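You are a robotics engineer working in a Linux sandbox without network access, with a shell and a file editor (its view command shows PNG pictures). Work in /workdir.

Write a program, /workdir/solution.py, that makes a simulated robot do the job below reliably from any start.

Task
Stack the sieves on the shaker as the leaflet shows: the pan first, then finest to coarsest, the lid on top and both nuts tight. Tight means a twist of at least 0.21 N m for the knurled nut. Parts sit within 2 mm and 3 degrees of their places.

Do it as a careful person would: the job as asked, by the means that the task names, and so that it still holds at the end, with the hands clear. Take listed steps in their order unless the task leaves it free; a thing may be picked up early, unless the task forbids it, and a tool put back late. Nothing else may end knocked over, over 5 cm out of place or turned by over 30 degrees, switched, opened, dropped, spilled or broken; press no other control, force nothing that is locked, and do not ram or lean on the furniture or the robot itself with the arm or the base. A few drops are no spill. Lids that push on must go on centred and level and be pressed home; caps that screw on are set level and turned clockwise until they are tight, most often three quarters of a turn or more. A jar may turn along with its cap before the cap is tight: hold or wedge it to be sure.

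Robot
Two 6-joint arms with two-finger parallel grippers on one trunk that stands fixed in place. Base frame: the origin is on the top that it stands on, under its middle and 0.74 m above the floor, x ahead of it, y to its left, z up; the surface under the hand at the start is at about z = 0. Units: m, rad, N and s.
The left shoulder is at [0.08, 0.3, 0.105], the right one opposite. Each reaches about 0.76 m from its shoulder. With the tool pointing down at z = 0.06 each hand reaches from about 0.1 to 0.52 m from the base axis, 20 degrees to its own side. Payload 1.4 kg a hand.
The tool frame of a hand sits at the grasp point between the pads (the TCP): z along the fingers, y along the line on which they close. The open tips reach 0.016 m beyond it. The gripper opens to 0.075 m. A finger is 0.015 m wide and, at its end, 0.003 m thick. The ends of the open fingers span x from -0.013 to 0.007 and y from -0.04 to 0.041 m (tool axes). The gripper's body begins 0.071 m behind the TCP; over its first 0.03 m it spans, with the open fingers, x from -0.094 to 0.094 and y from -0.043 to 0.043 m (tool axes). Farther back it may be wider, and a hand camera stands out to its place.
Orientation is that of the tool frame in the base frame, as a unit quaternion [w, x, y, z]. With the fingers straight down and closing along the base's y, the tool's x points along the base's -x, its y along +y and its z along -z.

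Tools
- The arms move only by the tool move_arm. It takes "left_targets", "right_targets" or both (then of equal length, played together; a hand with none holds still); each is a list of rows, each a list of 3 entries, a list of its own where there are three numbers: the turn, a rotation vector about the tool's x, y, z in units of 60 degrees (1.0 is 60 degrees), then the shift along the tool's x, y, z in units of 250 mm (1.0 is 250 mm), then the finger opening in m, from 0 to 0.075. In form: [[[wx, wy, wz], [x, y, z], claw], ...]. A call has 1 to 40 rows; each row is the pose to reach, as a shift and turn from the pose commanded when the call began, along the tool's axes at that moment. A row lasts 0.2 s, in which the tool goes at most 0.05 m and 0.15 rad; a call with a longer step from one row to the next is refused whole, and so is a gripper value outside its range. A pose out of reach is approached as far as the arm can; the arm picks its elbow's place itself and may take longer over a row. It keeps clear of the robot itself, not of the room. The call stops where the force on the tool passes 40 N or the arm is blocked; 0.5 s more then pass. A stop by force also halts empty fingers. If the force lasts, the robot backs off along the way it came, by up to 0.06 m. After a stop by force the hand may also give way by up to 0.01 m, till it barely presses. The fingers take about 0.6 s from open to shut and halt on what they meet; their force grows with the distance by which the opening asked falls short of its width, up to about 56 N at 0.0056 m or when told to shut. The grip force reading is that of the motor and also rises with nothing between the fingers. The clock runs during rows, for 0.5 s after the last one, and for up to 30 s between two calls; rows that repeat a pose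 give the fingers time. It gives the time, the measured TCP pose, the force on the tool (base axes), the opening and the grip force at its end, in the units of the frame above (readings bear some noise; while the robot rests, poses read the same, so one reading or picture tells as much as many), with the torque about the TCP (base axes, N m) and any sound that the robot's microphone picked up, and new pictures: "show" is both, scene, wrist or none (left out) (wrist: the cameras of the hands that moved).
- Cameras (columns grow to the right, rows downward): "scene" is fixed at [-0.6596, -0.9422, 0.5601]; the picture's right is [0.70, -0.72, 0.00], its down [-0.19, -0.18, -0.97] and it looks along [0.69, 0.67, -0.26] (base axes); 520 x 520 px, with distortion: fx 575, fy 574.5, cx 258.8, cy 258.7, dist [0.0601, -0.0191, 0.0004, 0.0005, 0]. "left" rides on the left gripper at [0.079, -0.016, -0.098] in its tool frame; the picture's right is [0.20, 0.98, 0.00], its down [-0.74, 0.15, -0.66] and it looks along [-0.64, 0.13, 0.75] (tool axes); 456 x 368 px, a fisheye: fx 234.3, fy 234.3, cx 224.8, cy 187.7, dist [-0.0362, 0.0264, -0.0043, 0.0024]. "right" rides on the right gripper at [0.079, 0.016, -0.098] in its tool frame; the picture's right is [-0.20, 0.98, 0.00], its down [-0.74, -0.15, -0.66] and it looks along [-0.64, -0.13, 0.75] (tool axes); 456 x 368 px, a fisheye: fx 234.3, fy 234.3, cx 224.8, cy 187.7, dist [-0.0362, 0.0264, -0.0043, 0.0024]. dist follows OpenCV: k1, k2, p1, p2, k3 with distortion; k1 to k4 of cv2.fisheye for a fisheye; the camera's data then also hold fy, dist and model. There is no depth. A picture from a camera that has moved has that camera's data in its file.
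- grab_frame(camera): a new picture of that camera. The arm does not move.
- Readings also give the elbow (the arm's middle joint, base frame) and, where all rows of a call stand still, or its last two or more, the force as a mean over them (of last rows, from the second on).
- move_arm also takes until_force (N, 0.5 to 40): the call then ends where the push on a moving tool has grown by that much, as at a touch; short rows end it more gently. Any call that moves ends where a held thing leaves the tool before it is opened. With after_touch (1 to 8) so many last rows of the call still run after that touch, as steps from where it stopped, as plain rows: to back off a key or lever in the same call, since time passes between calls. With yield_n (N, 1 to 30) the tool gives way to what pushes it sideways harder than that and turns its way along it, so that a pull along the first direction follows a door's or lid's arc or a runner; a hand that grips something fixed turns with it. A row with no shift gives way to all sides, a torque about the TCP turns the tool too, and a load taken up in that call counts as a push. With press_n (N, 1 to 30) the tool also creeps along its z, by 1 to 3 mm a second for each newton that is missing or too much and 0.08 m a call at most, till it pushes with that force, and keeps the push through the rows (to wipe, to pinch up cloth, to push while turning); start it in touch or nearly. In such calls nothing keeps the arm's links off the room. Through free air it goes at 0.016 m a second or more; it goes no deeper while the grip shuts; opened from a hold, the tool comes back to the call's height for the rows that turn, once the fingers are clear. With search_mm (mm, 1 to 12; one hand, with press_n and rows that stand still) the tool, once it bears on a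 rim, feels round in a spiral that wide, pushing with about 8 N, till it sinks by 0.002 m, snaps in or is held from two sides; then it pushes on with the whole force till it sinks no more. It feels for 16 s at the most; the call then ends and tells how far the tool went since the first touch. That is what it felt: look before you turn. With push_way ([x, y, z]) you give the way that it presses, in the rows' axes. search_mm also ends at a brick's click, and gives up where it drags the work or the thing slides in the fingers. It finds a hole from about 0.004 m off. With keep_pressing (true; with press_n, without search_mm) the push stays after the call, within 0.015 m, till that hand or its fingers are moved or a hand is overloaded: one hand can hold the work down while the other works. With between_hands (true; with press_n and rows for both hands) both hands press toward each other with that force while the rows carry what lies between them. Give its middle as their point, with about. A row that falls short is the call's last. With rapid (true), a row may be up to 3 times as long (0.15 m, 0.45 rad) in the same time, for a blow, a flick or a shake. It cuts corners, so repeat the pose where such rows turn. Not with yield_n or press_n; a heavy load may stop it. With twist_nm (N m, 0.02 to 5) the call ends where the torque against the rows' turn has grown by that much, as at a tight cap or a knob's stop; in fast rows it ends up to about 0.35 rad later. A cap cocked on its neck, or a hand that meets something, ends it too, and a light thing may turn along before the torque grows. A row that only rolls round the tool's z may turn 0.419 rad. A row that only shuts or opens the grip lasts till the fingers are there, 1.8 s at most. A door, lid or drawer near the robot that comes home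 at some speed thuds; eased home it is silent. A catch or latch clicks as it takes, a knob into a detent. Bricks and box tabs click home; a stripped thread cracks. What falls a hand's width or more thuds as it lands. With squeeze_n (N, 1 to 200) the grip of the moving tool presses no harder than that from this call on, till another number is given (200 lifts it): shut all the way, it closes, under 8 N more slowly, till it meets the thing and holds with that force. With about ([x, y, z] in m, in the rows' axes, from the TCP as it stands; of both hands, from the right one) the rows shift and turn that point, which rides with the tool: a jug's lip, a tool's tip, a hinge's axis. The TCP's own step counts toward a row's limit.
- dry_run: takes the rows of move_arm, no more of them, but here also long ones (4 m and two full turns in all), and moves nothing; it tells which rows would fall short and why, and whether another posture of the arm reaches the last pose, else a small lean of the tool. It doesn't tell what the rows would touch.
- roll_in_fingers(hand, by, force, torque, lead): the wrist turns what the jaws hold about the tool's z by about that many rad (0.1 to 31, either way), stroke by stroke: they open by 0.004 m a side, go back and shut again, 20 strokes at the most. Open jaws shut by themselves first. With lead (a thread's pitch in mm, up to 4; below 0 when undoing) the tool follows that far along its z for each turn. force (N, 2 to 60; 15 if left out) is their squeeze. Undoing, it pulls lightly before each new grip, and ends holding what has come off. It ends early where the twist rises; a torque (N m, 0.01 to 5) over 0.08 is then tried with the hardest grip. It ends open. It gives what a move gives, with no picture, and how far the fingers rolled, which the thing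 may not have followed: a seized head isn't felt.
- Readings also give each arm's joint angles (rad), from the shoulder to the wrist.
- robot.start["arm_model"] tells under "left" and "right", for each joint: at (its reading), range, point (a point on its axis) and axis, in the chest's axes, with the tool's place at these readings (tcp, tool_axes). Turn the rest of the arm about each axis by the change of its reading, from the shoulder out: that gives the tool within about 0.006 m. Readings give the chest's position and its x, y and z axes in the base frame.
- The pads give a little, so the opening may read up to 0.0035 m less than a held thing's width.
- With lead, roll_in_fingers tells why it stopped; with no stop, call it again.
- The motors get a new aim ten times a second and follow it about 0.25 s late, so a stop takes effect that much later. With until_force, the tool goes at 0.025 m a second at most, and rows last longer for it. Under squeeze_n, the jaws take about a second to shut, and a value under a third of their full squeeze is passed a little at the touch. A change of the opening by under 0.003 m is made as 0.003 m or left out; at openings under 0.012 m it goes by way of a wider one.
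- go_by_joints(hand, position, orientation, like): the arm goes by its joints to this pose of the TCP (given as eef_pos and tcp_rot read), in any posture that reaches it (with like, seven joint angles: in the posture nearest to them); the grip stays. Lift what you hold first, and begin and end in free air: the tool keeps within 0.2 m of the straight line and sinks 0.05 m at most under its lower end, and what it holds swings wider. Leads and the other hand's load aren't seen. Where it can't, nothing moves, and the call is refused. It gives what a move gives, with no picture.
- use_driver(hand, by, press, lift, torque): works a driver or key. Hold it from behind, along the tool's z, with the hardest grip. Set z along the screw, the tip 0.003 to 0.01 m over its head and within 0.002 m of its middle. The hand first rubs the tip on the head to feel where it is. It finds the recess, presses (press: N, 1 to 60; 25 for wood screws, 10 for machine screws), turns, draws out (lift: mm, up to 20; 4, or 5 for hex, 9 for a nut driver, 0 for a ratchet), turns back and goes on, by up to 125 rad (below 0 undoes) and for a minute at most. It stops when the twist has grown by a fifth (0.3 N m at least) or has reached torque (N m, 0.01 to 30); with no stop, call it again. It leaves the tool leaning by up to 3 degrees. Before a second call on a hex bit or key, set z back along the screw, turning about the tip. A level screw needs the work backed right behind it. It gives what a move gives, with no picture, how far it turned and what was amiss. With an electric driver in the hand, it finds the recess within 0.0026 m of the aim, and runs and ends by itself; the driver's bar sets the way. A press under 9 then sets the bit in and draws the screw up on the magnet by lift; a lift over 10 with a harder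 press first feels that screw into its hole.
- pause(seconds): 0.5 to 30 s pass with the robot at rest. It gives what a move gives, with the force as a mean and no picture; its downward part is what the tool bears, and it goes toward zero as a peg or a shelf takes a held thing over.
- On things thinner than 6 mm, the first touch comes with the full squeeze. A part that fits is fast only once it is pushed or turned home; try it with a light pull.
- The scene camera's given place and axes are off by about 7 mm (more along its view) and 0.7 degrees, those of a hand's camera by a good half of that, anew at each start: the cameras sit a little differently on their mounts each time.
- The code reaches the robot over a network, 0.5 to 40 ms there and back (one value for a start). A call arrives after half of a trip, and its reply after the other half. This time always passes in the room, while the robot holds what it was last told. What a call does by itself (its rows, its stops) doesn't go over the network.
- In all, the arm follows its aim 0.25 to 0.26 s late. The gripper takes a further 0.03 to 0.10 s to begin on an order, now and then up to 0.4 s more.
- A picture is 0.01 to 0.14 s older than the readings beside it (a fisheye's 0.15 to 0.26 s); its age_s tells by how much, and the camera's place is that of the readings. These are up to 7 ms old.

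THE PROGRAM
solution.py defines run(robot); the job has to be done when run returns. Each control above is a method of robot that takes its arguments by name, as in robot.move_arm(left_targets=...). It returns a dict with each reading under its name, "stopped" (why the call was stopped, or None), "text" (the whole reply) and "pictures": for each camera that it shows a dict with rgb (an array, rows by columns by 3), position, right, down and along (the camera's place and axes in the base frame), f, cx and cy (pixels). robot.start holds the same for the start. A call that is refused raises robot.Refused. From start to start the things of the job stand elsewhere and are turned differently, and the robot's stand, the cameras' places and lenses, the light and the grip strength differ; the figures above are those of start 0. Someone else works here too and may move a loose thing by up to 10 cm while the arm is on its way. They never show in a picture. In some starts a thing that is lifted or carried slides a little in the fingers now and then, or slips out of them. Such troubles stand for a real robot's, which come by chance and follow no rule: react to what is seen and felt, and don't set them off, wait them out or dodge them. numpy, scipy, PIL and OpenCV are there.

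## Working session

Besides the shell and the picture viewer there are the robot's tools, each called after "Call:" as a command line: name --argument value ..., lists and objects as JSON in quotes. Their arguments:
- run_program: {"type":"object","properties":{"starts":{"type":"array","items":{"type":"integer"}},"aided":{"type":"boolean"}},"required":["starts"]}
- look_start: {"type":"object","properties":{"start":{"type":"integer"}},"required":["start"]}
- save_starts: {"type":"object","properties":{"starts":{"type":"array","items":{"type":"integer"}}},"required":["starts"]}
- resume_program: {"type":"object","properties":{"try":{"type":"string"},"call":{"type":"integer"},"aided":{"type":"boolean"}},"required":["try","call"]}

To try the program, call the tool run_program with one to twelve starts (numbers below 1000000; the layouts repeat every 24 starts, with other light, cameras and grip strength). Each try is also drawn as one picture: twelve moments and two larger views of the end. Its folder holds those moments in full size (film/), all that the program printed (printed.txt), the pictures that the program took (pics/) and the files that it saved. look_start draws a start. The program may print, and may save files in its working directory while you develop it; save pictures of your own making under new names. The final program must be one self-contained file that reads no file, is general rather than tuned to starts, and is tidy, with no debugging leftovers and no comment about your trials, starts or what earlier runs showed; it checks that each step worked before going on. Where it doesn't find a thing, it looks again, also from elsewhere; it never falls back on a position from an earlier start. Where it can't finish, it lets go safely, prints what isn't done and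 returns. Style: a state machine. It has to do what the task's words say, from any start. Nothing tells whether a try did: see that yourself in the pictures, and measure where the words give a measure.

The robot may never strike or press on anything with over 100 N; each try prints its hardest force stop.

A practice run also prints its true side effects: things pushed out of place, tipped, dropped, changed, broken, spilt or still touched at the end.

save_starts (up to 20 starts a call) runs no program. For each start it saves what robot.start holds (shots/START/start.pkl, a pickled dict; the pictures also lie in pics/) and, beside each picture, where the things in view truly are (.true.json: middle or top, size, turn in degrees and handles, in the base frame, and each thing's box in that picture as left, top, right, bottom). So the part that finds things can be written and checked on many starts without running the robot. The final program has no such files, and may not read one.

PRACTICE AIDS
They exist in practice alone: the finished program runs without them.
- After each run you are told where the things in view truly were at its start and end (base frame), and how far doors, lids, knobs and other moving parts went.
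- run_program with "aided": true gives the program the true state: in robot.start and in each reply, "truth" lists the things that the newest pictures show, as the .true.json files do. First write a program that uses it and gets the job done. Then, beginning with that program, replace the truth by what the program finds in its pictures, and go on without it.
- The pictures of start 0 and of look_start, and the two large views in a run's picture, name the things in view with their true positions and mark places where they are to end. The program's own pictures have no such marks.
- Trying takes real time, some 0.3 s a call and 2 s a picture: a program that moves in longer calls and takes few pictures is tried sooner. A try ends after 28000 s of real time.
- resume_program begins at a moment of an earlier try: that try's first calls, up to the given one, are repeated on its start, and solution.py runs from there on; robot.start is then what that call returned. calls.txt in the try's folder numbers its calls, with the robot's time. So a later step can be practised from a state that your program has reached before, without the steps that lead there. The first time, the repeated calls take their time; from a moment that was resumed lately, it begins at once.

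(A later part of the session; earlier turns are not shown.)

View /workdir/runs/021_start1/film.png

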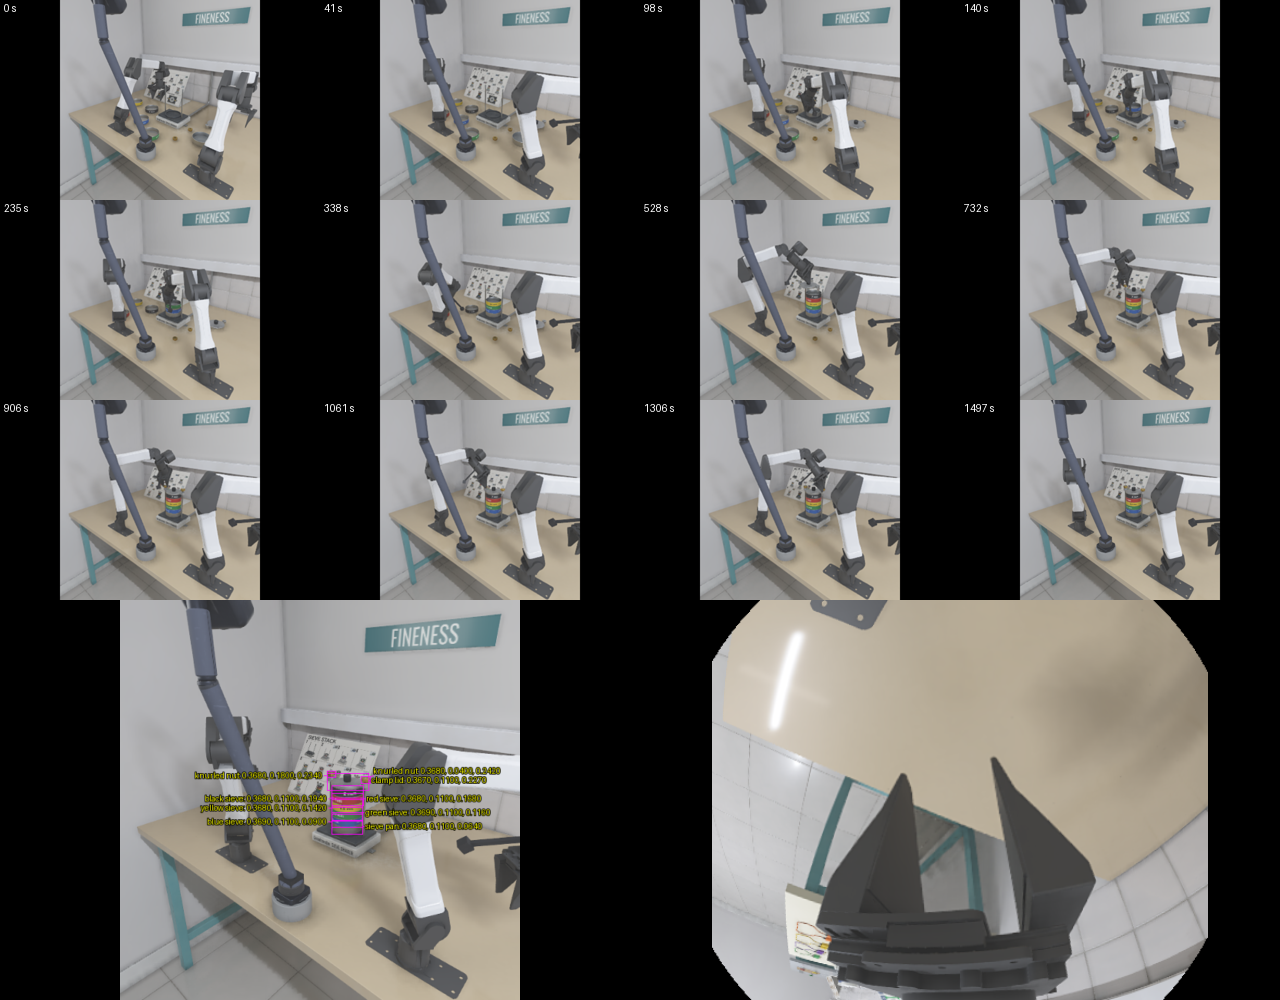

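```bash
cd /workdir; for st in 1 16 12 21; do echo "== $st"; awk '/> next_nut/{f=1} f' runs/021_start$st/notes.txt | grep -v "look\|est z" | awk '{k=$2} /reach_nut/ || (k+0>=33) || (k+0<=2 && /gap/) || (k%10==0 && /gap/)' | sed 's/ None//; s/gap 0.0/g /; s/ 0.02/ 2/' | cut -c1-200; done
```

```text
== 1
 687.3 > reach_nut #305 first nut left tilt 0.70 h 0.26->-0.96 ease 0.52 0
 705.0 0 10 g 274 274 gf 8.2 turned 69.2 lag 0.7 [-0.8 -0.6 -0. ] [ 0.4  0.9 -0.8] [-0.03, 0.06, 0.05] [-1.2, 0.4, 0.0] (0.242, -122.0) ([0.368, 0.109, 0.224], 0)
 716.1 1 10 g 27 27 gf 11.9 turned 69.2 lag 0.6 [-0.8 -0.4  0.5] [ 0.1  1.1 -0.4] [-0.06, 0.12, 0.06] [-0.8, -1.0, -0.2] (0.241, 171.0) ([0.368, 0.109, 0.224], 0)
 726.0 2 10 g 274 274 gf 9.1 turned 69.3 lag 0.6 [-1.  -0.4  0.2] [-0.1  1.2 -0.4] [-0.06, 0.06, 0.09] [-2.2, -1.1, 0.2] (0.241, 103.0) ([0.368, 0.109, 0.224], 0)
 807.1 10 10 g 274 274 gf 9.1 turned 69.6 lag 0.3 [-1.3 -0.7  0.8] [-0.3  1.8 -0.5] [0.02, -0.03, 0.03] [-1.8, -0.5, 0.7] (0.239, -76.0) ([0.368, 0.109, 0.224], 0)
 909.2 20 10 g 27 27 gf 11.2 turned 69.4 lag 0.5 [-0.9 -0.5  1.7] [0.1 0.6 0.9] [-0.07, 0.02, 0.07] [-1.3, -0.3, -0.7] (0.237, -41.0) ([0.368, 0.109, 0.224], 0)
1011.1 30 10 g 277 277 gf 8.2 turned 69.4 lag 0.6 [-0.5 -0.3  0.6] [0.5 0.4 0. ] [-0.03, 0.06, 0.06] [-0.8, -1.1, -0.4] (0.235, 5.0) ([0.368, 0.109, 0.224], 0)
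1041.6 33 15 g 274 266 gf 13.1 turned 69.0 lag 0.7 [-0.4 -0.6  1.2] [ 1.  -0.2  0.3] [-0.02, 0.07, 0.07] [-0.5, -1.1, -0.2] (0.234, 172.0) ([0.368, 0.11, 0.226], 3)
1051.5 34 20 g 274 266 gf 16.5 turned 68.7 lag 1.2 [-0.5 -0.7  1.2] [-0.1  0.9  0.2] [0.03, 0.03, 0.19] [-1.8, -1.9, 0.2] (0.234, 113.0) ([0.368, 0.11, 0.227], 3)
1061.3 35 25 g 27 27 gf 22.2 turned 69.1 lag 1.0 [ 0.1 -0.1  0.5] [0.4 0.2 0.5] [0.0, -0.04, 0.23] [-0.3, -1.4, 0.4] (0.234, 61.0) ([0.368, 0.111, 0.228], 4)
1064.1 > reach_nut #459 second nut left tilt 0.70 h -0.17->-1.22 ease 0.62 0
1082.9 0 10 g 277 277 gf 8.4 turned 59.8 lag 0.6 [ 0.7 -0.1 -1. ] [ 0.4  1.4 -0.1] [0.01, -0.02, 0.01] [-3.0, 1.0, -0.4] (0.245, -94.0) ([0.368, 0.111, 0.228], 4)
1092.9 1 10 g 277 277 gf 7.2 turned 59.8 lag 0.4 [-0.2  0.5  1.5] [0.4 1.2 1.5] [0.04, -0.05, 0.05] [-2.3, 1.7, 0.8] (0.244, -154.0) ([0.368, 0.111, 0.228], 4)
1102.0 2 10 g 274 274 gf 11.0 turned 59.6 lag 0.5 [-1.2 -0.3  2.3] [1.2 1.  2. ] [-0.04, -0.02, 0.03] [-2.0, 2.0, -0.1] (0.244, 147.0) ([0.368, 0.111, 0.228], 4)
1176.4 10 10 g 274 27 gf 11.0 turned 59.4 lag 0.6 [-0.6  0.   3.4] [1.3 0.3 2.7] [0.01, -0.01, 0.07] [-2.7, 0.8, 0.6] (0.244, 37.0) ([0.368, 0.111, 0.228], 4)
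1269.1 20 10 g 27 27 gf 13.4 turned 59.4 lag 0.5 [-0.8 -0.4  2.2] [0.8 0.5 2. ] [0.03, -0.01, 0.03] [-1.7, 1.2, -0.5] (0.245, 157.0) ([0.368, 0.111, 0.228], 5)
1362.5 30 10 g 27 27 gf 12.1 turned 59.7 lag 0.5 [-1.4 -1.3  2. ] [1.  0.9 1.4] [0.01, -0.01, 0.05] [-1.5, 0.7, 1.0] (0.245, -84.0) ([0.368, 0.111, 0.228], 5)
1391.2 33 10 g 27 27 gf 6.3 turned 60.1 lag 0.4 [ 0.8 -0.7  1.4] [0.8 0.5 0.8] [-0.04, -0.03, 0.04] [-1.0, 0.7, -0.8] (0.245, 96.0) ([0.368, 0.111, 0.228], 5)
1400.9 34 10 g 27 27 gf 13.2 turned 58.7 lag 1.3 [-0.4 -0.8  2.7] [ 0.9  1.1 -0.6] [0.05, 0.06, 0.2] [-2.3, 0.2, 0.2] (0.242, 40.0) ([0.367, 0.11, 0.227], 3)
1410.5 35 10 g 274 27 gf 8.3 turned 59.7 lag 0.6 [ 0.4 -0.7  1.7] [ 2.2 -2.3  1. ] [-0.05, -0.01, 0.15] [-1.0, 0.2, 0.2] (0.242, 40.0) ([0.367, 0.11, 0.227], 3)
1419.6 36 10 g 274 27 gf 10.5 turned 59.3 lag 0.9 [-0.1 -0.8  1.4] [ 2.4 -2.   0.8] [0.03, 0.01, 0.15] [-1.2, 0.2, 0.2] (0.242, 40.0) ([0.367, 0.11, 0.227], 3)
1429.2 37 10 g 27 27 gf 8.8 turned 59.7 lag 0.5 [ 0.1 -0.3  0.7] [ 2.3 -2.1  0.8] [-0.05, 0.01, 0.12] [-2.4, 0.6, -0.2] (0.242, 40.0) ([0.367, 0.11, 0.227], 3)
1438.3 38 10 g 274 27 gf 10.2 turned 59.3 lag 0.7 [-0.9 -0.8  1.7] [ 2.2 -2.2  1.4] [-0.04, 0.01, 0.17] [-2.0, -0.5, -0.3] (0.242, 40.0) ([0.367, 0.11, 0.227], 3)
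1447.4 39 10 g 274 27 gf 9.5 turned 59.3 lag 0.9 [ 0.2 -0.3  1.6] [ 2.4 -1.2  1.2] [-0.04, 0.0, 0.14] [-2.0, -0.6, -0.5] (0.242, 40.0) ([0.367, 0.11, 0.227], 3)
1456.5 40 10 g 274 27 gf 8.3 turned 59.1 lag 0.8 [ 0.1 -0.8  2.2] [ 2.1 -1.8  1.5] [0.0, 0.02, 0.14] [-1.8, 0.1, 0.1] (0.242, 40.0) ([0.367, 0.11, 0.227], 3)
1466.6 41 10 g 274 27 gf 10.2 turned 59.2 lag 1.1 [1.4 0.  0.6] [ 2.4 -1.6  1.3] [-0.04, 0.04, 0.13] [-1.1, -0.2, 0.0] (0.242, 40.0) ([0.367, 0.11, 0.227], 3)
1475.9 42 10 g 274 27 gf 10.8 turned 59.7 lag 0.6 [-0.1 -0.3  1.2] [ 2.1 -2.   1.2] [-0.03, 0.02, 0.16] [-1.9, -0.1, -0.1] (0.242, 40.0) ([0.367, 0.11, 0.227], 3)
1485.2 43 10 g 274 27 gf 8.1 turned 59.4 lag 0.7 [ 0.2 -0.6  2.3] [ 2.1 -1.8  0.9] [-0.01, 0.06, 0.12] [-0.5, -0.5, -0.3] (0.242, 40.0) ([0.367, 0.11, 0.227], 3)
== 16
 636.8 > reach_nut #282 first nut right tilt 0.70 h 1.22->0.17 ease 0.53 0
 654.8 0 10 g 274 274 gf 11.6 turned 59.4 lag 0.7 [-0.1 -1.5  0.6] [-1.2  0.3  0.4] [-0.08, -0.01, 0.07] [0.0, -1.3, -0.9] (0.242, 124.0) ([0.367, -0.09, 0.224], 0)
 664.3 1 10 g 275 275 gf 6.6 turned 60.0 lag 0.4 [0.2 0.2 2.4] [-0.7  1.   2.2] [-0.03, 0.01, 0.07] [-1.1, -2.5, -1.0] (0.241, 64.0) ([0.367, -0.09, 0.224], 0)
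 674.1 2 10 g 274 274 gf 11.6 turned 59.8 lag 0.3 [ 1.1 -0.9  1.5] [0.  0.5 1.1] [0.0, -0.03, 0.03] [-1.6, -2.6, 0.8] (0.241, 4.0) ([0.367, -0.09, 0.224], 0)
 750.3 10 10 g 274 274 gf 11.6 turned 59.7 lag 0.4 [ 0.8 -1.5  1.9] [-0.6  0.5  2.1] [-0.09, -0.01, 0.08] [-2.0, -1.1, -0.4] (0.24, -116.0) ([0.367, -0.09, 0.224], 0)
 843.7 20 10 g 272 272 gf 14.3 turned 59.7 lag 0.5 [ 0.7 -0.4  2.2] [-0.2  0.7  1.9] [-0.1, -0.08, 0.06] [-1.1, -2.4, -0.6] (0.238, 4.0) ([0.367, -0.09, 0.224], 0)
 936.7 30 10 g 27 27 gf 13.7 turned 59.7 lag 0.4 [ 0.7 -0.5  3.3] [-0.6  1.1  3. ] [-0.11, -0.02, 0.07] [-0.7, -2.9, 0.6] (0.235, 120.0) ([0.367, -0.09, 0.224], 0)
 965.9 33 10 g 269 269 gf 11.4 turned 59.8 lag 0.3 [0.6 0.6 4. ] [-0.   0.8  4.1] [-0.11, -0.01, 0.05] [-0.8, -1.3, 0.4] (0.235, -63.0) ([0.367, -0.09, 0.224], 0)
 975.0 34 10 g 27 27 gf 5.7 turned 59.8 lag 0.2 [ 0.4 -1.5  3. ] [-1.2  0.8  3.1] [-0.04, 0.04, 0.08] [-1.0, -2.3, 0.0] (0.235, -124.0) ([0.367, -0.09, 0.224], 0)
 985.2 35 10 g 269 269 gf 11.4 turned 59.6 lag 0.5 [1.  0.1 2.5] [0.7 0.7 2.7] [-0.05, 0.03, 0.07] [-0.5, -3.0, 0.5] (0.234, 176.0) ([0.367, -0.09, 0.224], 0)
 994.3 36 15 g 269 269 gf 15.4 turned 59.4 lag 0.7 [ 0.8 -0.6  3.2] [-0.6  1.   3.7] [-0.08, 0.02, 0.09] [-0.6, -2.3, -0.1] (0.234, 117.0) ([0.367, -0.09, 0.225], 1)
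1003.4 37 20 g 269 269 gf 16.3 turned 59.4 lag 0.6 [ 0.7 -0.2  2.1] [-0.4  1.2  2.3] [-0.1, 0.02, 0.14] [0.0, -1.1, 0.7] (0.234, 58.0) ([0.367, -0.09, 0.226], 2)
1012.3 38 25 g 267 267 gf 20.9 turned 58.2 lag 1.7 [ 0.7 -0.2  2.8] [-0.8  0.9  3.1] [-0.05, 0.01, 0.27] [-0.2, -1.5, 0.6] (0.234, 0.0) ([0.367, -0.09, 0.226], 3)
1015.1 > reach_nut #448 second nut right tilt 0.70 h 1.05->-0.17 ease 0.55 0
1034.8 0 10 g 27 27 gf 11.2 turned 69.4 lag 0.6 [-0.4  0.1 -2. ] [-0.9  1.2 -2.3] [-0.06, 0.05, 0.06] [-0.8, -1.9, 0.3] (0.242, 129.0) ([0.367, -0.089, 0.226], 3)
1046.0 1 10 g 272 27 gf 10.9 turned 70.1 lag -0.2 [0.6 0.7 0.7] [ 0.9  0.7 -0. ] [0.03, 0.01, 0.07] [-0.9, -1.1, -0.6] (0.241, 62.0) ([0.367, -0.089, 0.226], 3)
1056.4 2 10 g 275 275 gf 11.5 turned 69.8 lag 0.1 [ 0.7 -0.8 -0.1] [-0.1  1.1  0.1] [-0.09, 0.04, 0.04] [-1.2, -1.7, -0.2] (0.241, -7.0) ([0.367, -0.089, 0.226], 3)
1140.1 10 10 g 274 27 gf 10.5 turned 69.3 lag 0.7 [ 0.4 -1.   0.1] [0.7 0.9 0.6] [-0.07, -0.01, 0.13] [0.7, -0.6, 0.8] (0.239, -139.0) ([0.367, -0.089, 0.226], 2)
1243.9 20 10 g 274 27 gf 11.1 turned 69.3 lag 0.5 [ 0.1 -1.3  0.2] [2.6 0.3 0.7] [-0.01, 0.05, 0.14] [1.3, -1.2, -0.2] (0.239, -140.0) ([0.367, -0.09, 0.226], 2)
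1348.6 30 10 g 274 274 gf 12.1 turned 69.7 lag 0.1 [-0.1 -1.5  1.2] [2.3 0.6 1.7] [-0.01, 0.01, 0.11] [-0.6, -0.7, 0.3] (0.239, 175.0) ([0.367, -0.089, 0.226], 2)
1380.5 33 10 g 272 272 gf 7.9 turned 69.4 lag 0.3 [-0.3 -2.4  0.5] [2.4 0.  1.3] [-0.03, 0.02, 0.13] [1.1, -1.7, -0.5] (0.239, 130.0) ([0.367, -0.089, 0.226], 2)
1390.9 34 10 g 272 272 gf 8.7 turned 69.6 lag 0.3 [ 0.3 -0.8  0.5] [2.4 0.5 1.4] [-0.04, 0.0, 0.1] [0.4, -0.8, 0.6] (0.239, 130.0) ([0.367, -0.089, 0.226], 2)
1401.3 35 10 g 272 27 gf 10.8 turned 69.8 lag 0.3 [ 1.  -0.1  2.6] [2.9 0.2 2.6] [0.0, -0.01, 0.18] [0.7, -2.0, 0.0] (0.239, 130.0) ([0.367, -0.09, 0.226], 2)
1411.7 36 10 g 272 27 gf 11.0 turned 69.7 lag 0.4 [ 0.4 -0.2  0.8] [2.7 0.2 1. ] [-0.06, 0.03, 0.18] [0.5, -0.4, -0.5] (0.239, 130.0) ([0.367, -0.09, 0.226], 2)
1422.1 37 10 g 272 272 gf 8.0 turned 69.7 lag 0.3 [-0.2 -1.2  1.1] [2.8 0.2 2. ] [-0.01, 0.04, 0.1] [-0.7, -1.2, -0.4] (0.239, 130.0) ([0.367, -0.089, 0.226], 2)
1432.6 38 10 g 272 272 gf 7.5 turned 69.9 lag 0.0 [ 0.1 -1.4 -0.2] [2.3 0.1 0.6] [-0.05, 0.0, 0.11] [0.0, -1.3, 0.2] (0.239, 130.0) ([0.367, -0.09, 0.226], 2)
1443.1 39 10 g 272 272 gf 7.7 turned 69.9 lag 0.2 [ 0.5 -0.4 -0.6] [ 2.2 -0.1 -0.3] [0.0, -0.01, 0.11] [0.0, -1.9, -1.1] (0.239, 130.0) ([0.367, -0.09, 0.226], 2)
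1453.5 40 10 g 272 272 gf 7.8 turned 70.0 lag 0.1 [-0.2 -1.1  1.4] [2.2 0.4 1.9] [-0.03, 0.02, 0.16] [0.5, -2.4, 0.3] (0.239, 130.0) ([0.367, -0.09, 0.226], 2)
1464.5 41 10 g 272 272 gf 8.0 turned 70.1 lag 0.1 [-1.  -0.5  0.9] [2.3 0.3 1. ] [-0.02, 0.05, 0.08] [-0.1, -0.7, 0.4] (0.239, 100.0) ([0.367, -0.089, 0.226], 2)
1475.0 42 10 g 274 27 gf 7.2 turned 69.7 lag 0.3 [-0.5 -1.6  0.3] [ 2.8  0.3 -0.5] [0.03, -0.03, 0.13] [0.2, -1.6, 0.5] (0.239, 69.0) ([0.367, -0.089, 0.226], 2)
1485.4 43 10 g 274 272 gf 8.1 turned 69.9 lag 0.1 [ 0.1 -1.1  0. ] [3.2 0.1 1.1] [-0.02, -0.03, 0.13] [0.9, -1.8, 0.4] (0.239, 40.0) ([0.367, -0.089, 0.226], 2)
== 12
 647.2 > reach_nut #292 first nut left tilt 0.70 h 0.44->-0.61 ease 0.64 0
 665.3 0 10 g 273 273 gf 13.2 turned 59.6 lag 0.4 [ 0.3 -0.6 -0.4] [ 0.4 -0.2 -1.6] [-0.1, 0.07, 0.05] [0.0, -1.5, -2.8] (0.242, 119.0) ([0.367, 0.21, 0.224], 0)
 674.9 1 10 g 276 276 gf 6.0 turned 60.1 lag 0.0 [0.6 0.4 1.8] [ 1.1 -0.6  1.2] [-0.02, -0.01, 0.05] [-0.4, -0.7, -0.6] (0.241, 58.0) ([0.367, 0.21, 0.224], 0)
 684.0 2 10 g 273 273 gf 13.9 turned 59.6 lag 0.3 [ 0.8 -0.4  0.3] [ 0.9 -0.2 -0.2] [-0.1, 0.05, 0.05] [-0.1, -0.5, 0.5] (0.241, -1.0) ([0.367, 0.21, 0.224], 0)
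 761.2 10 10 g 267 27 gf 10.8 turned 59.4 lag 0.4 [-0.3 -1.2  0.1] [-0.   0.2  0.8] [-0.05, 0.07, 0.06] [-0.3, -1.1, -0.7] (0.24, -109.0) ([0.367, 0.21, 0.224], 0)
 855.5 20 10 g 27 27 gf 9.8 turned 59.3 lag 0.4 [ 0.4 -0.4  0. ] [ 0.6  0.1 -0.1] [-0.09, 0.06, 0.06] [-0.9, -0.9, 0.7] (0.238, 12.0) ([0.367, 0.21, 0.224], 0)
 949.1 30 10 g 27 27 gf 5.5 turned 59.4 lag 0.4 [-0.3 -1.   0.4] [ 0.2  0.1 -0.6] [-0.04, 0.01, 0.08] [-1.1, -0.7, -1.4] (0.235, 133.0) ([0.367, 0.21, 0.224], 0)
 977.5 33 10 g 27 27 gf 13.4 turned 59.4 lag 0.3 [ 0.  -0.8 -0. ] [ 0.6 -0.2 -0.4] [-0.04, 0.11, 0.07] [-0.8, -0.4, -0.3] (0.235, -47.0) ([0.367, 0.21, 0.224], 0)
 986.7 34 10 g 27 27 gf 6.4 turned 59.4 lag 0.4 [-0.  -0.3 -0.8] [ 0.2  0.3 -0.6] [-0.04, 0.05, 0.05] [-0.4, -1.4, -0.1] (0.235, -107.0) ([0.367, 0.21, 0.224], 0)
 996.6 35 10 g 27 27 gf 10.6 turned 58.9 lag 0.8 [-0.3 -0.9  0. ] [ 0.   0.2 -0.5] [-0.1, 0.06, 0.06] [-0.5, 0.0, -1.9] (0.234, -166.0) ([0.367, 0.21, 0.224], 0)
1005.7 36 15 g 27 27 gf 12.0 turned 59.1 lag 0.7 [-0.2 -0.6 -0.9] [ 0.2  0.4 -0.8] [-0.15, 0.06, 0.09] [-0.9, -0.1, 0.4] (0.234, 135.0) ([0.367, 0.21, 0.225], 1)
1014.8 37 20 g 27 27 gf 19.4 turned 58.8 lag 1.1 [ 0.2 -0.8 -0.6] [ 0.3  0.1 -0.8] [-0.13, 0.14, 0.19] [-0.4, -0.8, -0.8] (0.234, 76.0) ([0.367, 0.211, 0.225], 2)
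1023.8 38 25 g 27 267 gf 22.0 turned 59.0 lag 0.9 [-0.6 -0.3 -0.1] [ 3.2 -1.7 -0.7] [-0.01, 0.11, 0.33] [-0.1, -3.3, -1.7] (0.234, 42.0) ([0.367, 0.211, 0.226], 2)
1026.7 > reach_nut #458 second nut left tilt 0.70 h 0.17->-1.05 ease 0.52 0
1045.8 0 10 g 273 273 gf 8.0 turned 69.4 lag 0.5 [-0.3  0.1 -0.2] [-0.3  0.8  0.5] [-0.01, 0.13, 0.02] [-1.5, -1.3, -2.7] (0.242, -99.0) ([0.367, 0.211, 0.226], 2)
1056.6 1 10 g 27 27 gf 12.3 turned 69.7 lag 0.5 [0.8 0.8 1.1] [0.1 0.5 1.5] [-0.07, -0.02, 0.06] [-1.5, -0.8, -2.8] (0.241, -167.0) ([0.367, 0.211, 0.226], 2)
1066.7 2 10 g 276 276 gf 8.8 turned 69.3 lag 0.6 [-0.9 -0.7  1.5] [0.3 0.9 1. ] [-0.07, 0.07, 0.08] [-1.1, 0.2, 0.7] (0.241, 124.0) ([0.367, 0.211, 0.226], 2)
1148.5 10 10 g 273 273 gf 13.6 turned 69.2 lag 0.6 [-0.9 -0.6  1.7] [-0.2  0.6  1.3] [-0.02, 0.13, 0.05] [-1.2, 0.5, 0.6] (0.239, -68.0) ([0.367, 0.211, 0.226], 2)
1251.1 20 10 g 273 27 gf 9.6 turned 69.3 lag 0.5 [-1.  -0.6  1.9] [ 0.9 -1.1  0.8] [-0.04, 0.13, 0.08] [-0.4, -0.8, 0.9] (0.237, -13.0) ([0.367, 0.211, 0.225], 1)
1352.7 30 10 g 27 267 gf 9.5 turned 69.3 lag 0.4 [ 0.6 -0.5  1.7] [ 1.9 -1.8  1.5] [-0.03, 0.06, 0.13] [-0.7, -1.1, 0.3] (0.235, 104.0) ([0.367, 0.21, 0.224], 0)
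1383.2 33 15 g 273 273 gf 12.4 turned 69.4 lag 0.4 [ 0.8 -0.2  2.5] [ 1.9 -1.9  0.9] [-0.03, 0.02, 0.19] [-1.1, -2.1, -2.7] (0.235, 88.0) ([0.367, 0.21, 0.224], 0)
1393.2 34 20 g 267 267 gf 18.6 turned 68.9 lag 1.0 [1.1 0.1 1.5] [ 2.5 -2.6  1.5] [0.05, 0.09, 0.3] [-1.0, -1.8, -2.5] (0.235, 48.0) ([0.367, 0.21, 0.224], 0)
1402.8 35 25 g 267 264 gf 22.7 turned 69.0 lag 0.7 [ 0.1 -0.6  1.9] [ 2.  -2.1  1.5] [-0.02, 0.04, 0.25] [-1.9, -1.1, -2.3] (0.235, 13.0) ([0.367, 0.21, 0.224], 0)
1412.3 36 30 g 27 264 gf 28.6 turned 68.8 lag 0.9 [ 0.4 -0.1  1.7] [ 2.  -1.8  1.5] [0.08, -0.01, 0.31] [-1.0, -2.0, -0.2] (0.234, -17.0) ([0.367, 0.21, 0.224], 0)
1421.7 37 40 g 27 27 gf 38.9 turned 68.7 lag 1.3 [ 0.1 -0.4  1.2] [ 1.6 -1.   1.1] [0.01, 0.05, 0.38] [-1.5, -1.5, -1.6] (0.234, -30.0) ([0.367, 0.21, 0.224], 0)
== 21
 660.2 > reach_nut #295 first nut left tilt 0.70 h -0.35->-1.22 ease 0.53 0
 685.5 0 10 g 271 271 gf 11.8 turned 48.9 lag 1.2 [-0.5  0.3  0.2] [ 1.7  1.8 -0.6] [0.03, 0.12, 0.09] [-0.6, 0.7, 0.8] (0.242, -80.0) ([0.368, -0.09, 0.224], 0)
 695.2 1 10 g 276 276 gf 11.6 turned 49.1 lag 1.0 [-0.8  0.6  4. ] [1.2 1.7 2.8] [-0.05, 0.18, 0.09] [-1.3, 2.5, 0.4] (0.242, -128.0) ([0.368, -0.09, 0.224], 0)
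 703.9 2 10 g 269 269 gf 7.8 turned 49.1 lag 1.0 [0.  0.1 3.5] [1.7 1.3 2.9] [-0.05, 0.11, 0.05] [-1.5, 2.2, -1.1] (0.241, -176.0) ([0.368, -0.09, 0.224], 0)
 776.2 10 10 g 271 271 gf 12.0 turned 49.3 lag 0.9 [0.3 0.2 3.5] [2.  1.2 2.4] [-0.1, 0.13, 0.08] [-1.6, 1.9, -0.3] (0.24, 150.0) ([0.368, -0.09, 0.224], 0)
 867.0 20 10 g 274 274 gf 9.1 turned 49.4 lag 0.8 [0.2 0.4 4.6] [1.9 1.4 3.2] [-0.06, 0.09, 0.03] [-1.9, 1.7, 0.1] (0.238, 15.0) ([0.368, -0.09, 0.224], 0)
 959.9 30 10 g 266 266 gf 11.9 turned 49.1 lag 1.0 [0.3 0.4 5. ] [1.8 1.6 3.8] [-0.06, 0.17, 0.09] [0.0, 0.6, 0.3] (0.237, -116.0) ([0.368, -0.09, 0.224], 0)
 988.1 33 10 g 266 266 gf 12.0 turned 49.1 lag 1.1 [-0.3  0.4  4. ] [1.4 1.4 3.9] [-0.08, 0.05, 0.08] [-1.6, 1.3, 0.4] (0.236, 97.0) ([0.368, -0.09, 0.224], 0)
 997.6 34 10 g 274 274 gf 12.3 turned 49.2 lag 1.0 [ 0.6 -0.2  5.4] [1.9 1.  4.8] [-0.04, 0.15, 0.08] [-1.2, 1.1, -0.1] (0.236, 47.0) ([0.368, -0.09, 0.224], 0)
1006.8 35 10 g 271 271 gf 12.4 turned 49.1 lag 1.0 [-0.4 -0.   4.9] [1.4 1.4 3.5] [-0.11, 0.15, 0.04] [-1.1, 1.8, 0.1] (0.236, -1.0) ([0.368, -0.09, 0.224], 0)
1016.0 36 10 g 269 269 gf 11.8 turned 48.9 lag 1.2 [-0.2  0.4  3.4] [1.5 1.6 2.7] [-0.05, 0.18, 0.1] [-1.7, 2.2, -0.6] (0.236, -51.0) ([0.368, -0.09, 0.224], 0)
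1025.1 37 10 g 274 274 gf 12.1 turned 49.0 lag 1.1 [-0.3 -0.2  4.8] [1.9 1.4 3.7] [-0.04, 0.19, 0.01] [-2.0, 2.6, 0.3] (0.235, -100.0) ([0.368, -0.09, 0.224], 0)
1034.2 38 10 g 269 269 gf 11.2 turned 49.3 lag 0.9 [ 0.  -0.   4.7] [1.7 1.2 3.9] [-0.09, 0.1, 0.06] [-0.5, 2.3, -0.5] (0.235, -148.0) ([0.368, -0.09, 0.224], 0)
1042.9 39 10 g 274 274 gf 8.5 turned 48.8 lag 1.2 [-0.3  0.   4.5] [1.8 1.4 3.2] [-0.03, 0.13, 0.04] [-1.3, 0.4, -0.4] (0.235, 162.0) ([0.368, -0.09, 0.224], 0)
1052.0 40 10 g 274 274 gf 12.9 turned 49.0 lag 1.2 [-0.2  0.2  4.8] [1.2 1.4 4.4] [-0.06, 0.11, 0.06] [-1.2, 2.6, 0.0] (0.235, 113.0) ([0.368, -0.09, 0.224], 0)
1061.5 41 10 g 266 266 gf 13.4 turned 49.0 lag 1.0 [-0.2 -0.4  5.9] [1.4 0.8 4. ] [-0.06, 0.15, 0.06] [-1.3, 1.9, 0.9] (0.235, 65.0) ([0.368, -0.09, 0.224], 0)
1070.7 42 10 g 274 274 gf 12.2 turned 49.3 lag 0.9 [0.8 0.2 4.6] [1.7 0.6 5. ] [-0.04, 0.17, 0.08] [-1.9, 1.9, 0.5] (0.235, 15.0) ([0.368, -0.09, 0.224], 0)
1079.3 43 15 g 271 271 gf 15.2 turned 49.1 lag 1.1 [-0.2  0.2  5.4] [1.8 1.4 5.2] [-0.05, 0.13, 0.12] [0.1, 0.6, 0.1] (0.234, -33.0) ([0.368, -0.09, 0.224], 0)
1085.0 > reach_nut #485 second nut right tilt 0.70 h 0.96->-0.09 ease 0.56 0
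1111.2 0 10 g 269 269 gf 11.6 turned 59.5 lag 0.4 [ 0.4 -0.2 -1.9] [ 1.1 -0.  -1.5] [-0.09, -0.01, 0.07] [-0.4, -2.4, -0.6] (0.242, 129.0) ([0.368, -0.09, 0.224], 0)
1121.4 1 10 g 269 269 gf 12.0 turned 58.8 lag 0.7 [ 0.6 -0.6  0.8] [0.3 0.  0.3] [-0.09, 0.03, 0.06] [-0.6, -2.2, -0.3] (0.241, 70.0) ([0.368, -0.09, 0.224], 0)
1131.1 2 10 g 269 269 gf 11.6 turned 59.1 lag 0.8 [ 0.5 -1.6  0.2] [-0.1 -0.1  0.3] [-0.1, 0.02, 0.04] [-1.0, -1.2, -0.9] (0.241, 11.0) ([0.368, -0.09, 0.224], 0)
1206.9 10 10 g 269 269 gf 11.4 turned 59.6 lag 0.4 [ 0.  -1.3  0.6] [-0.2 -0.   0.6] [-0.13, 0.07, 0.07] [-0.5, -1.4, -0.4] (0.24, -108.0) ([0.368, -0.09, 0.224], 0)
1302.2 20 10 g 269 269 gf 11.8 turned 59.3 lag 0.5 [-0.  -0.4  0.5] [ 0.3  0.  -0.1] [-0.12, 0.02, 0.06] [-1.3, -0.9, -1.7] (0.238, 12.0) ([0.368, -0.09, 0.224], 0)
1397.4 30 10 g 269 269 gf 11.6 turned 59.2 lag 0.6 [ 0.  -1.3 -1.1] [-0.2  0.2 -0.6] [-0.15, 0.02, 0.04] [-1.6, -1.2, -0.3] (0.235, 131.0) ([0.368, -0.09, 0.224], 0)
1427.1 33 10 g 269 269 gf 11.5 turned 59.2 lag 0.5 [ 0.2 -0.4 -0.5] [-0.2  0.3 -0.8] [-0.15, 0.04, 0.03] [-1.7, -0.8, -0.9] (0.235, -48.0) ([0.368, -0.09, 0.224], 0)
1436.1 34 10 g 269 269 gf 6.3 turned 59.6 lag 0.3 [-0.2 -1.8 -0.9] [-1.   0.3 -1. ] [-0.08, 0.01, 0.09] [-0.6, -1.4, 0.0] (0.235, -109.0) ([0.367, -0.09, 0.224], 0)
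1445.7 35 10 g 269 269 gf 12.3 turned 58.9 lag 1.0 [ 0.1 -0.9 -0.4] [-0.  -0.1 -0.4] [-0.06, 0.06, 0.18] [0.4, -1.9, 0.2] (0.234, -167.0) ([0.368, -0.09, 0.224], 0)
1454.7 36 15 g 269 274 gf 15.2 turned 59.7 lag 0.3 [ 0.5 -0.9 -0.7] [ 4.4 -0.5 -0.4] [0.08, 0.01, 0.23] [1.2, -1.1, -0.6] (0.234, 170.0) ([0.368, -0.09, 0.224], 0)
1463.8 37 20 g 274 269 gf 18.4 turned 59.2 lag 0.7 [ 0.  -0.7 -0.7] [ 1.9  0.3 -0.6] [-0.07, 0.01, 0.15] [0.3, -0.7, 0.0] (0.234, 155.0) ([0.368, -0.09, 0.224], 0)
1472.6 38 25 g 269 271 gf 23.4 turned 59.1 lag 0.7 [ 0.2 -1.1 -0.7] [ 3.6 -0.5 -0.5] [-0.04, 0.04, 0.2] [0.6, -1.4, -0.5] (0.234, 146.0) ([0.368, -0.09, 0.224], 0)
1481.2 39 30 g 271 269 gf 28.9 turned 58.6 lag 1.1 [-0.1 -1.6 -1.6] [ 3.7  0.2 -0.9] [-0.03, 0.01, 0.38] [0.8, -2.6, 0.0] (0.234, 136.0) ([0.368, -0.09, 0.224], 0)
1489.9 40 40 g 266 266 gf 33.1 turned 59.5 lag 0.3 [ 0.1 -0.6 -0.9] [ 2.   0.  -0.3] [-0.11, 0.04, 0.16] [-0.7, -2.1, -0.4] (0.234, 126.0) ([0.368, -0.091, 0.224], 0)
```

```bash
cd /workdir; ls; ls dev dev/src; wc -l dev/src/*
```

```text
__pycache__
dev
pics
runs
shots
solution.py
start0
view
dev:
ba.py
base.py
cams.pkl
cols.pkl
crops.py
eng0.py
eng1.py
kin0.py
lib.py
logger.py
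make.sh
mkresume.py
mont.py
obs.pkl
replay.py
rig.py
rig2.py
ringcases.pkl
sag.pkl
sh.pkl
sh2.pkl
sh3.pkl
show.py
show2.py
src
sweep.pkl
t1.py
t10.py
t11.py
t12.py
t13.py
t14.py
t15.py
t16.py
t17.py
t18.py
t19.py
t2.py
t20.py
t21.py
t22.py
t23.py
t24.py
t25.py
t26.py
t27.py
t28.py
t29.py
t3.py
t30.py
t31.py
t32.py
t33.py
t34.py
t35.py
t36.py
t37.py
t38.py
t39.py
t4.py
t40.py
t41.py
t42.py
t43.py
t5.py
t6.py
t7.py
t8.py
t9.py
table.py
w.py
x14.py
x17.py
x20.py
x21.py
x22.py
zoom.py

dev/src:
10_geometry.py
20_world.py
30_models.py
32_view.py
40_space.py
45_eyes.py
50_arm.py
60_plans.py
70_job.py
  193 dev/src/10_geometry.py
  144 dev/src/20_world.py
  162 dev/src/30_models.py
  198 dev/src/32_view.py
  161 dev/src/40_space.py
  235 dev/src/45_eyes.py
  175 dev/src/50_arm.py
  181 dev/src/60_plans.py
  475 dev/src/70_job.py
 1924 total
```

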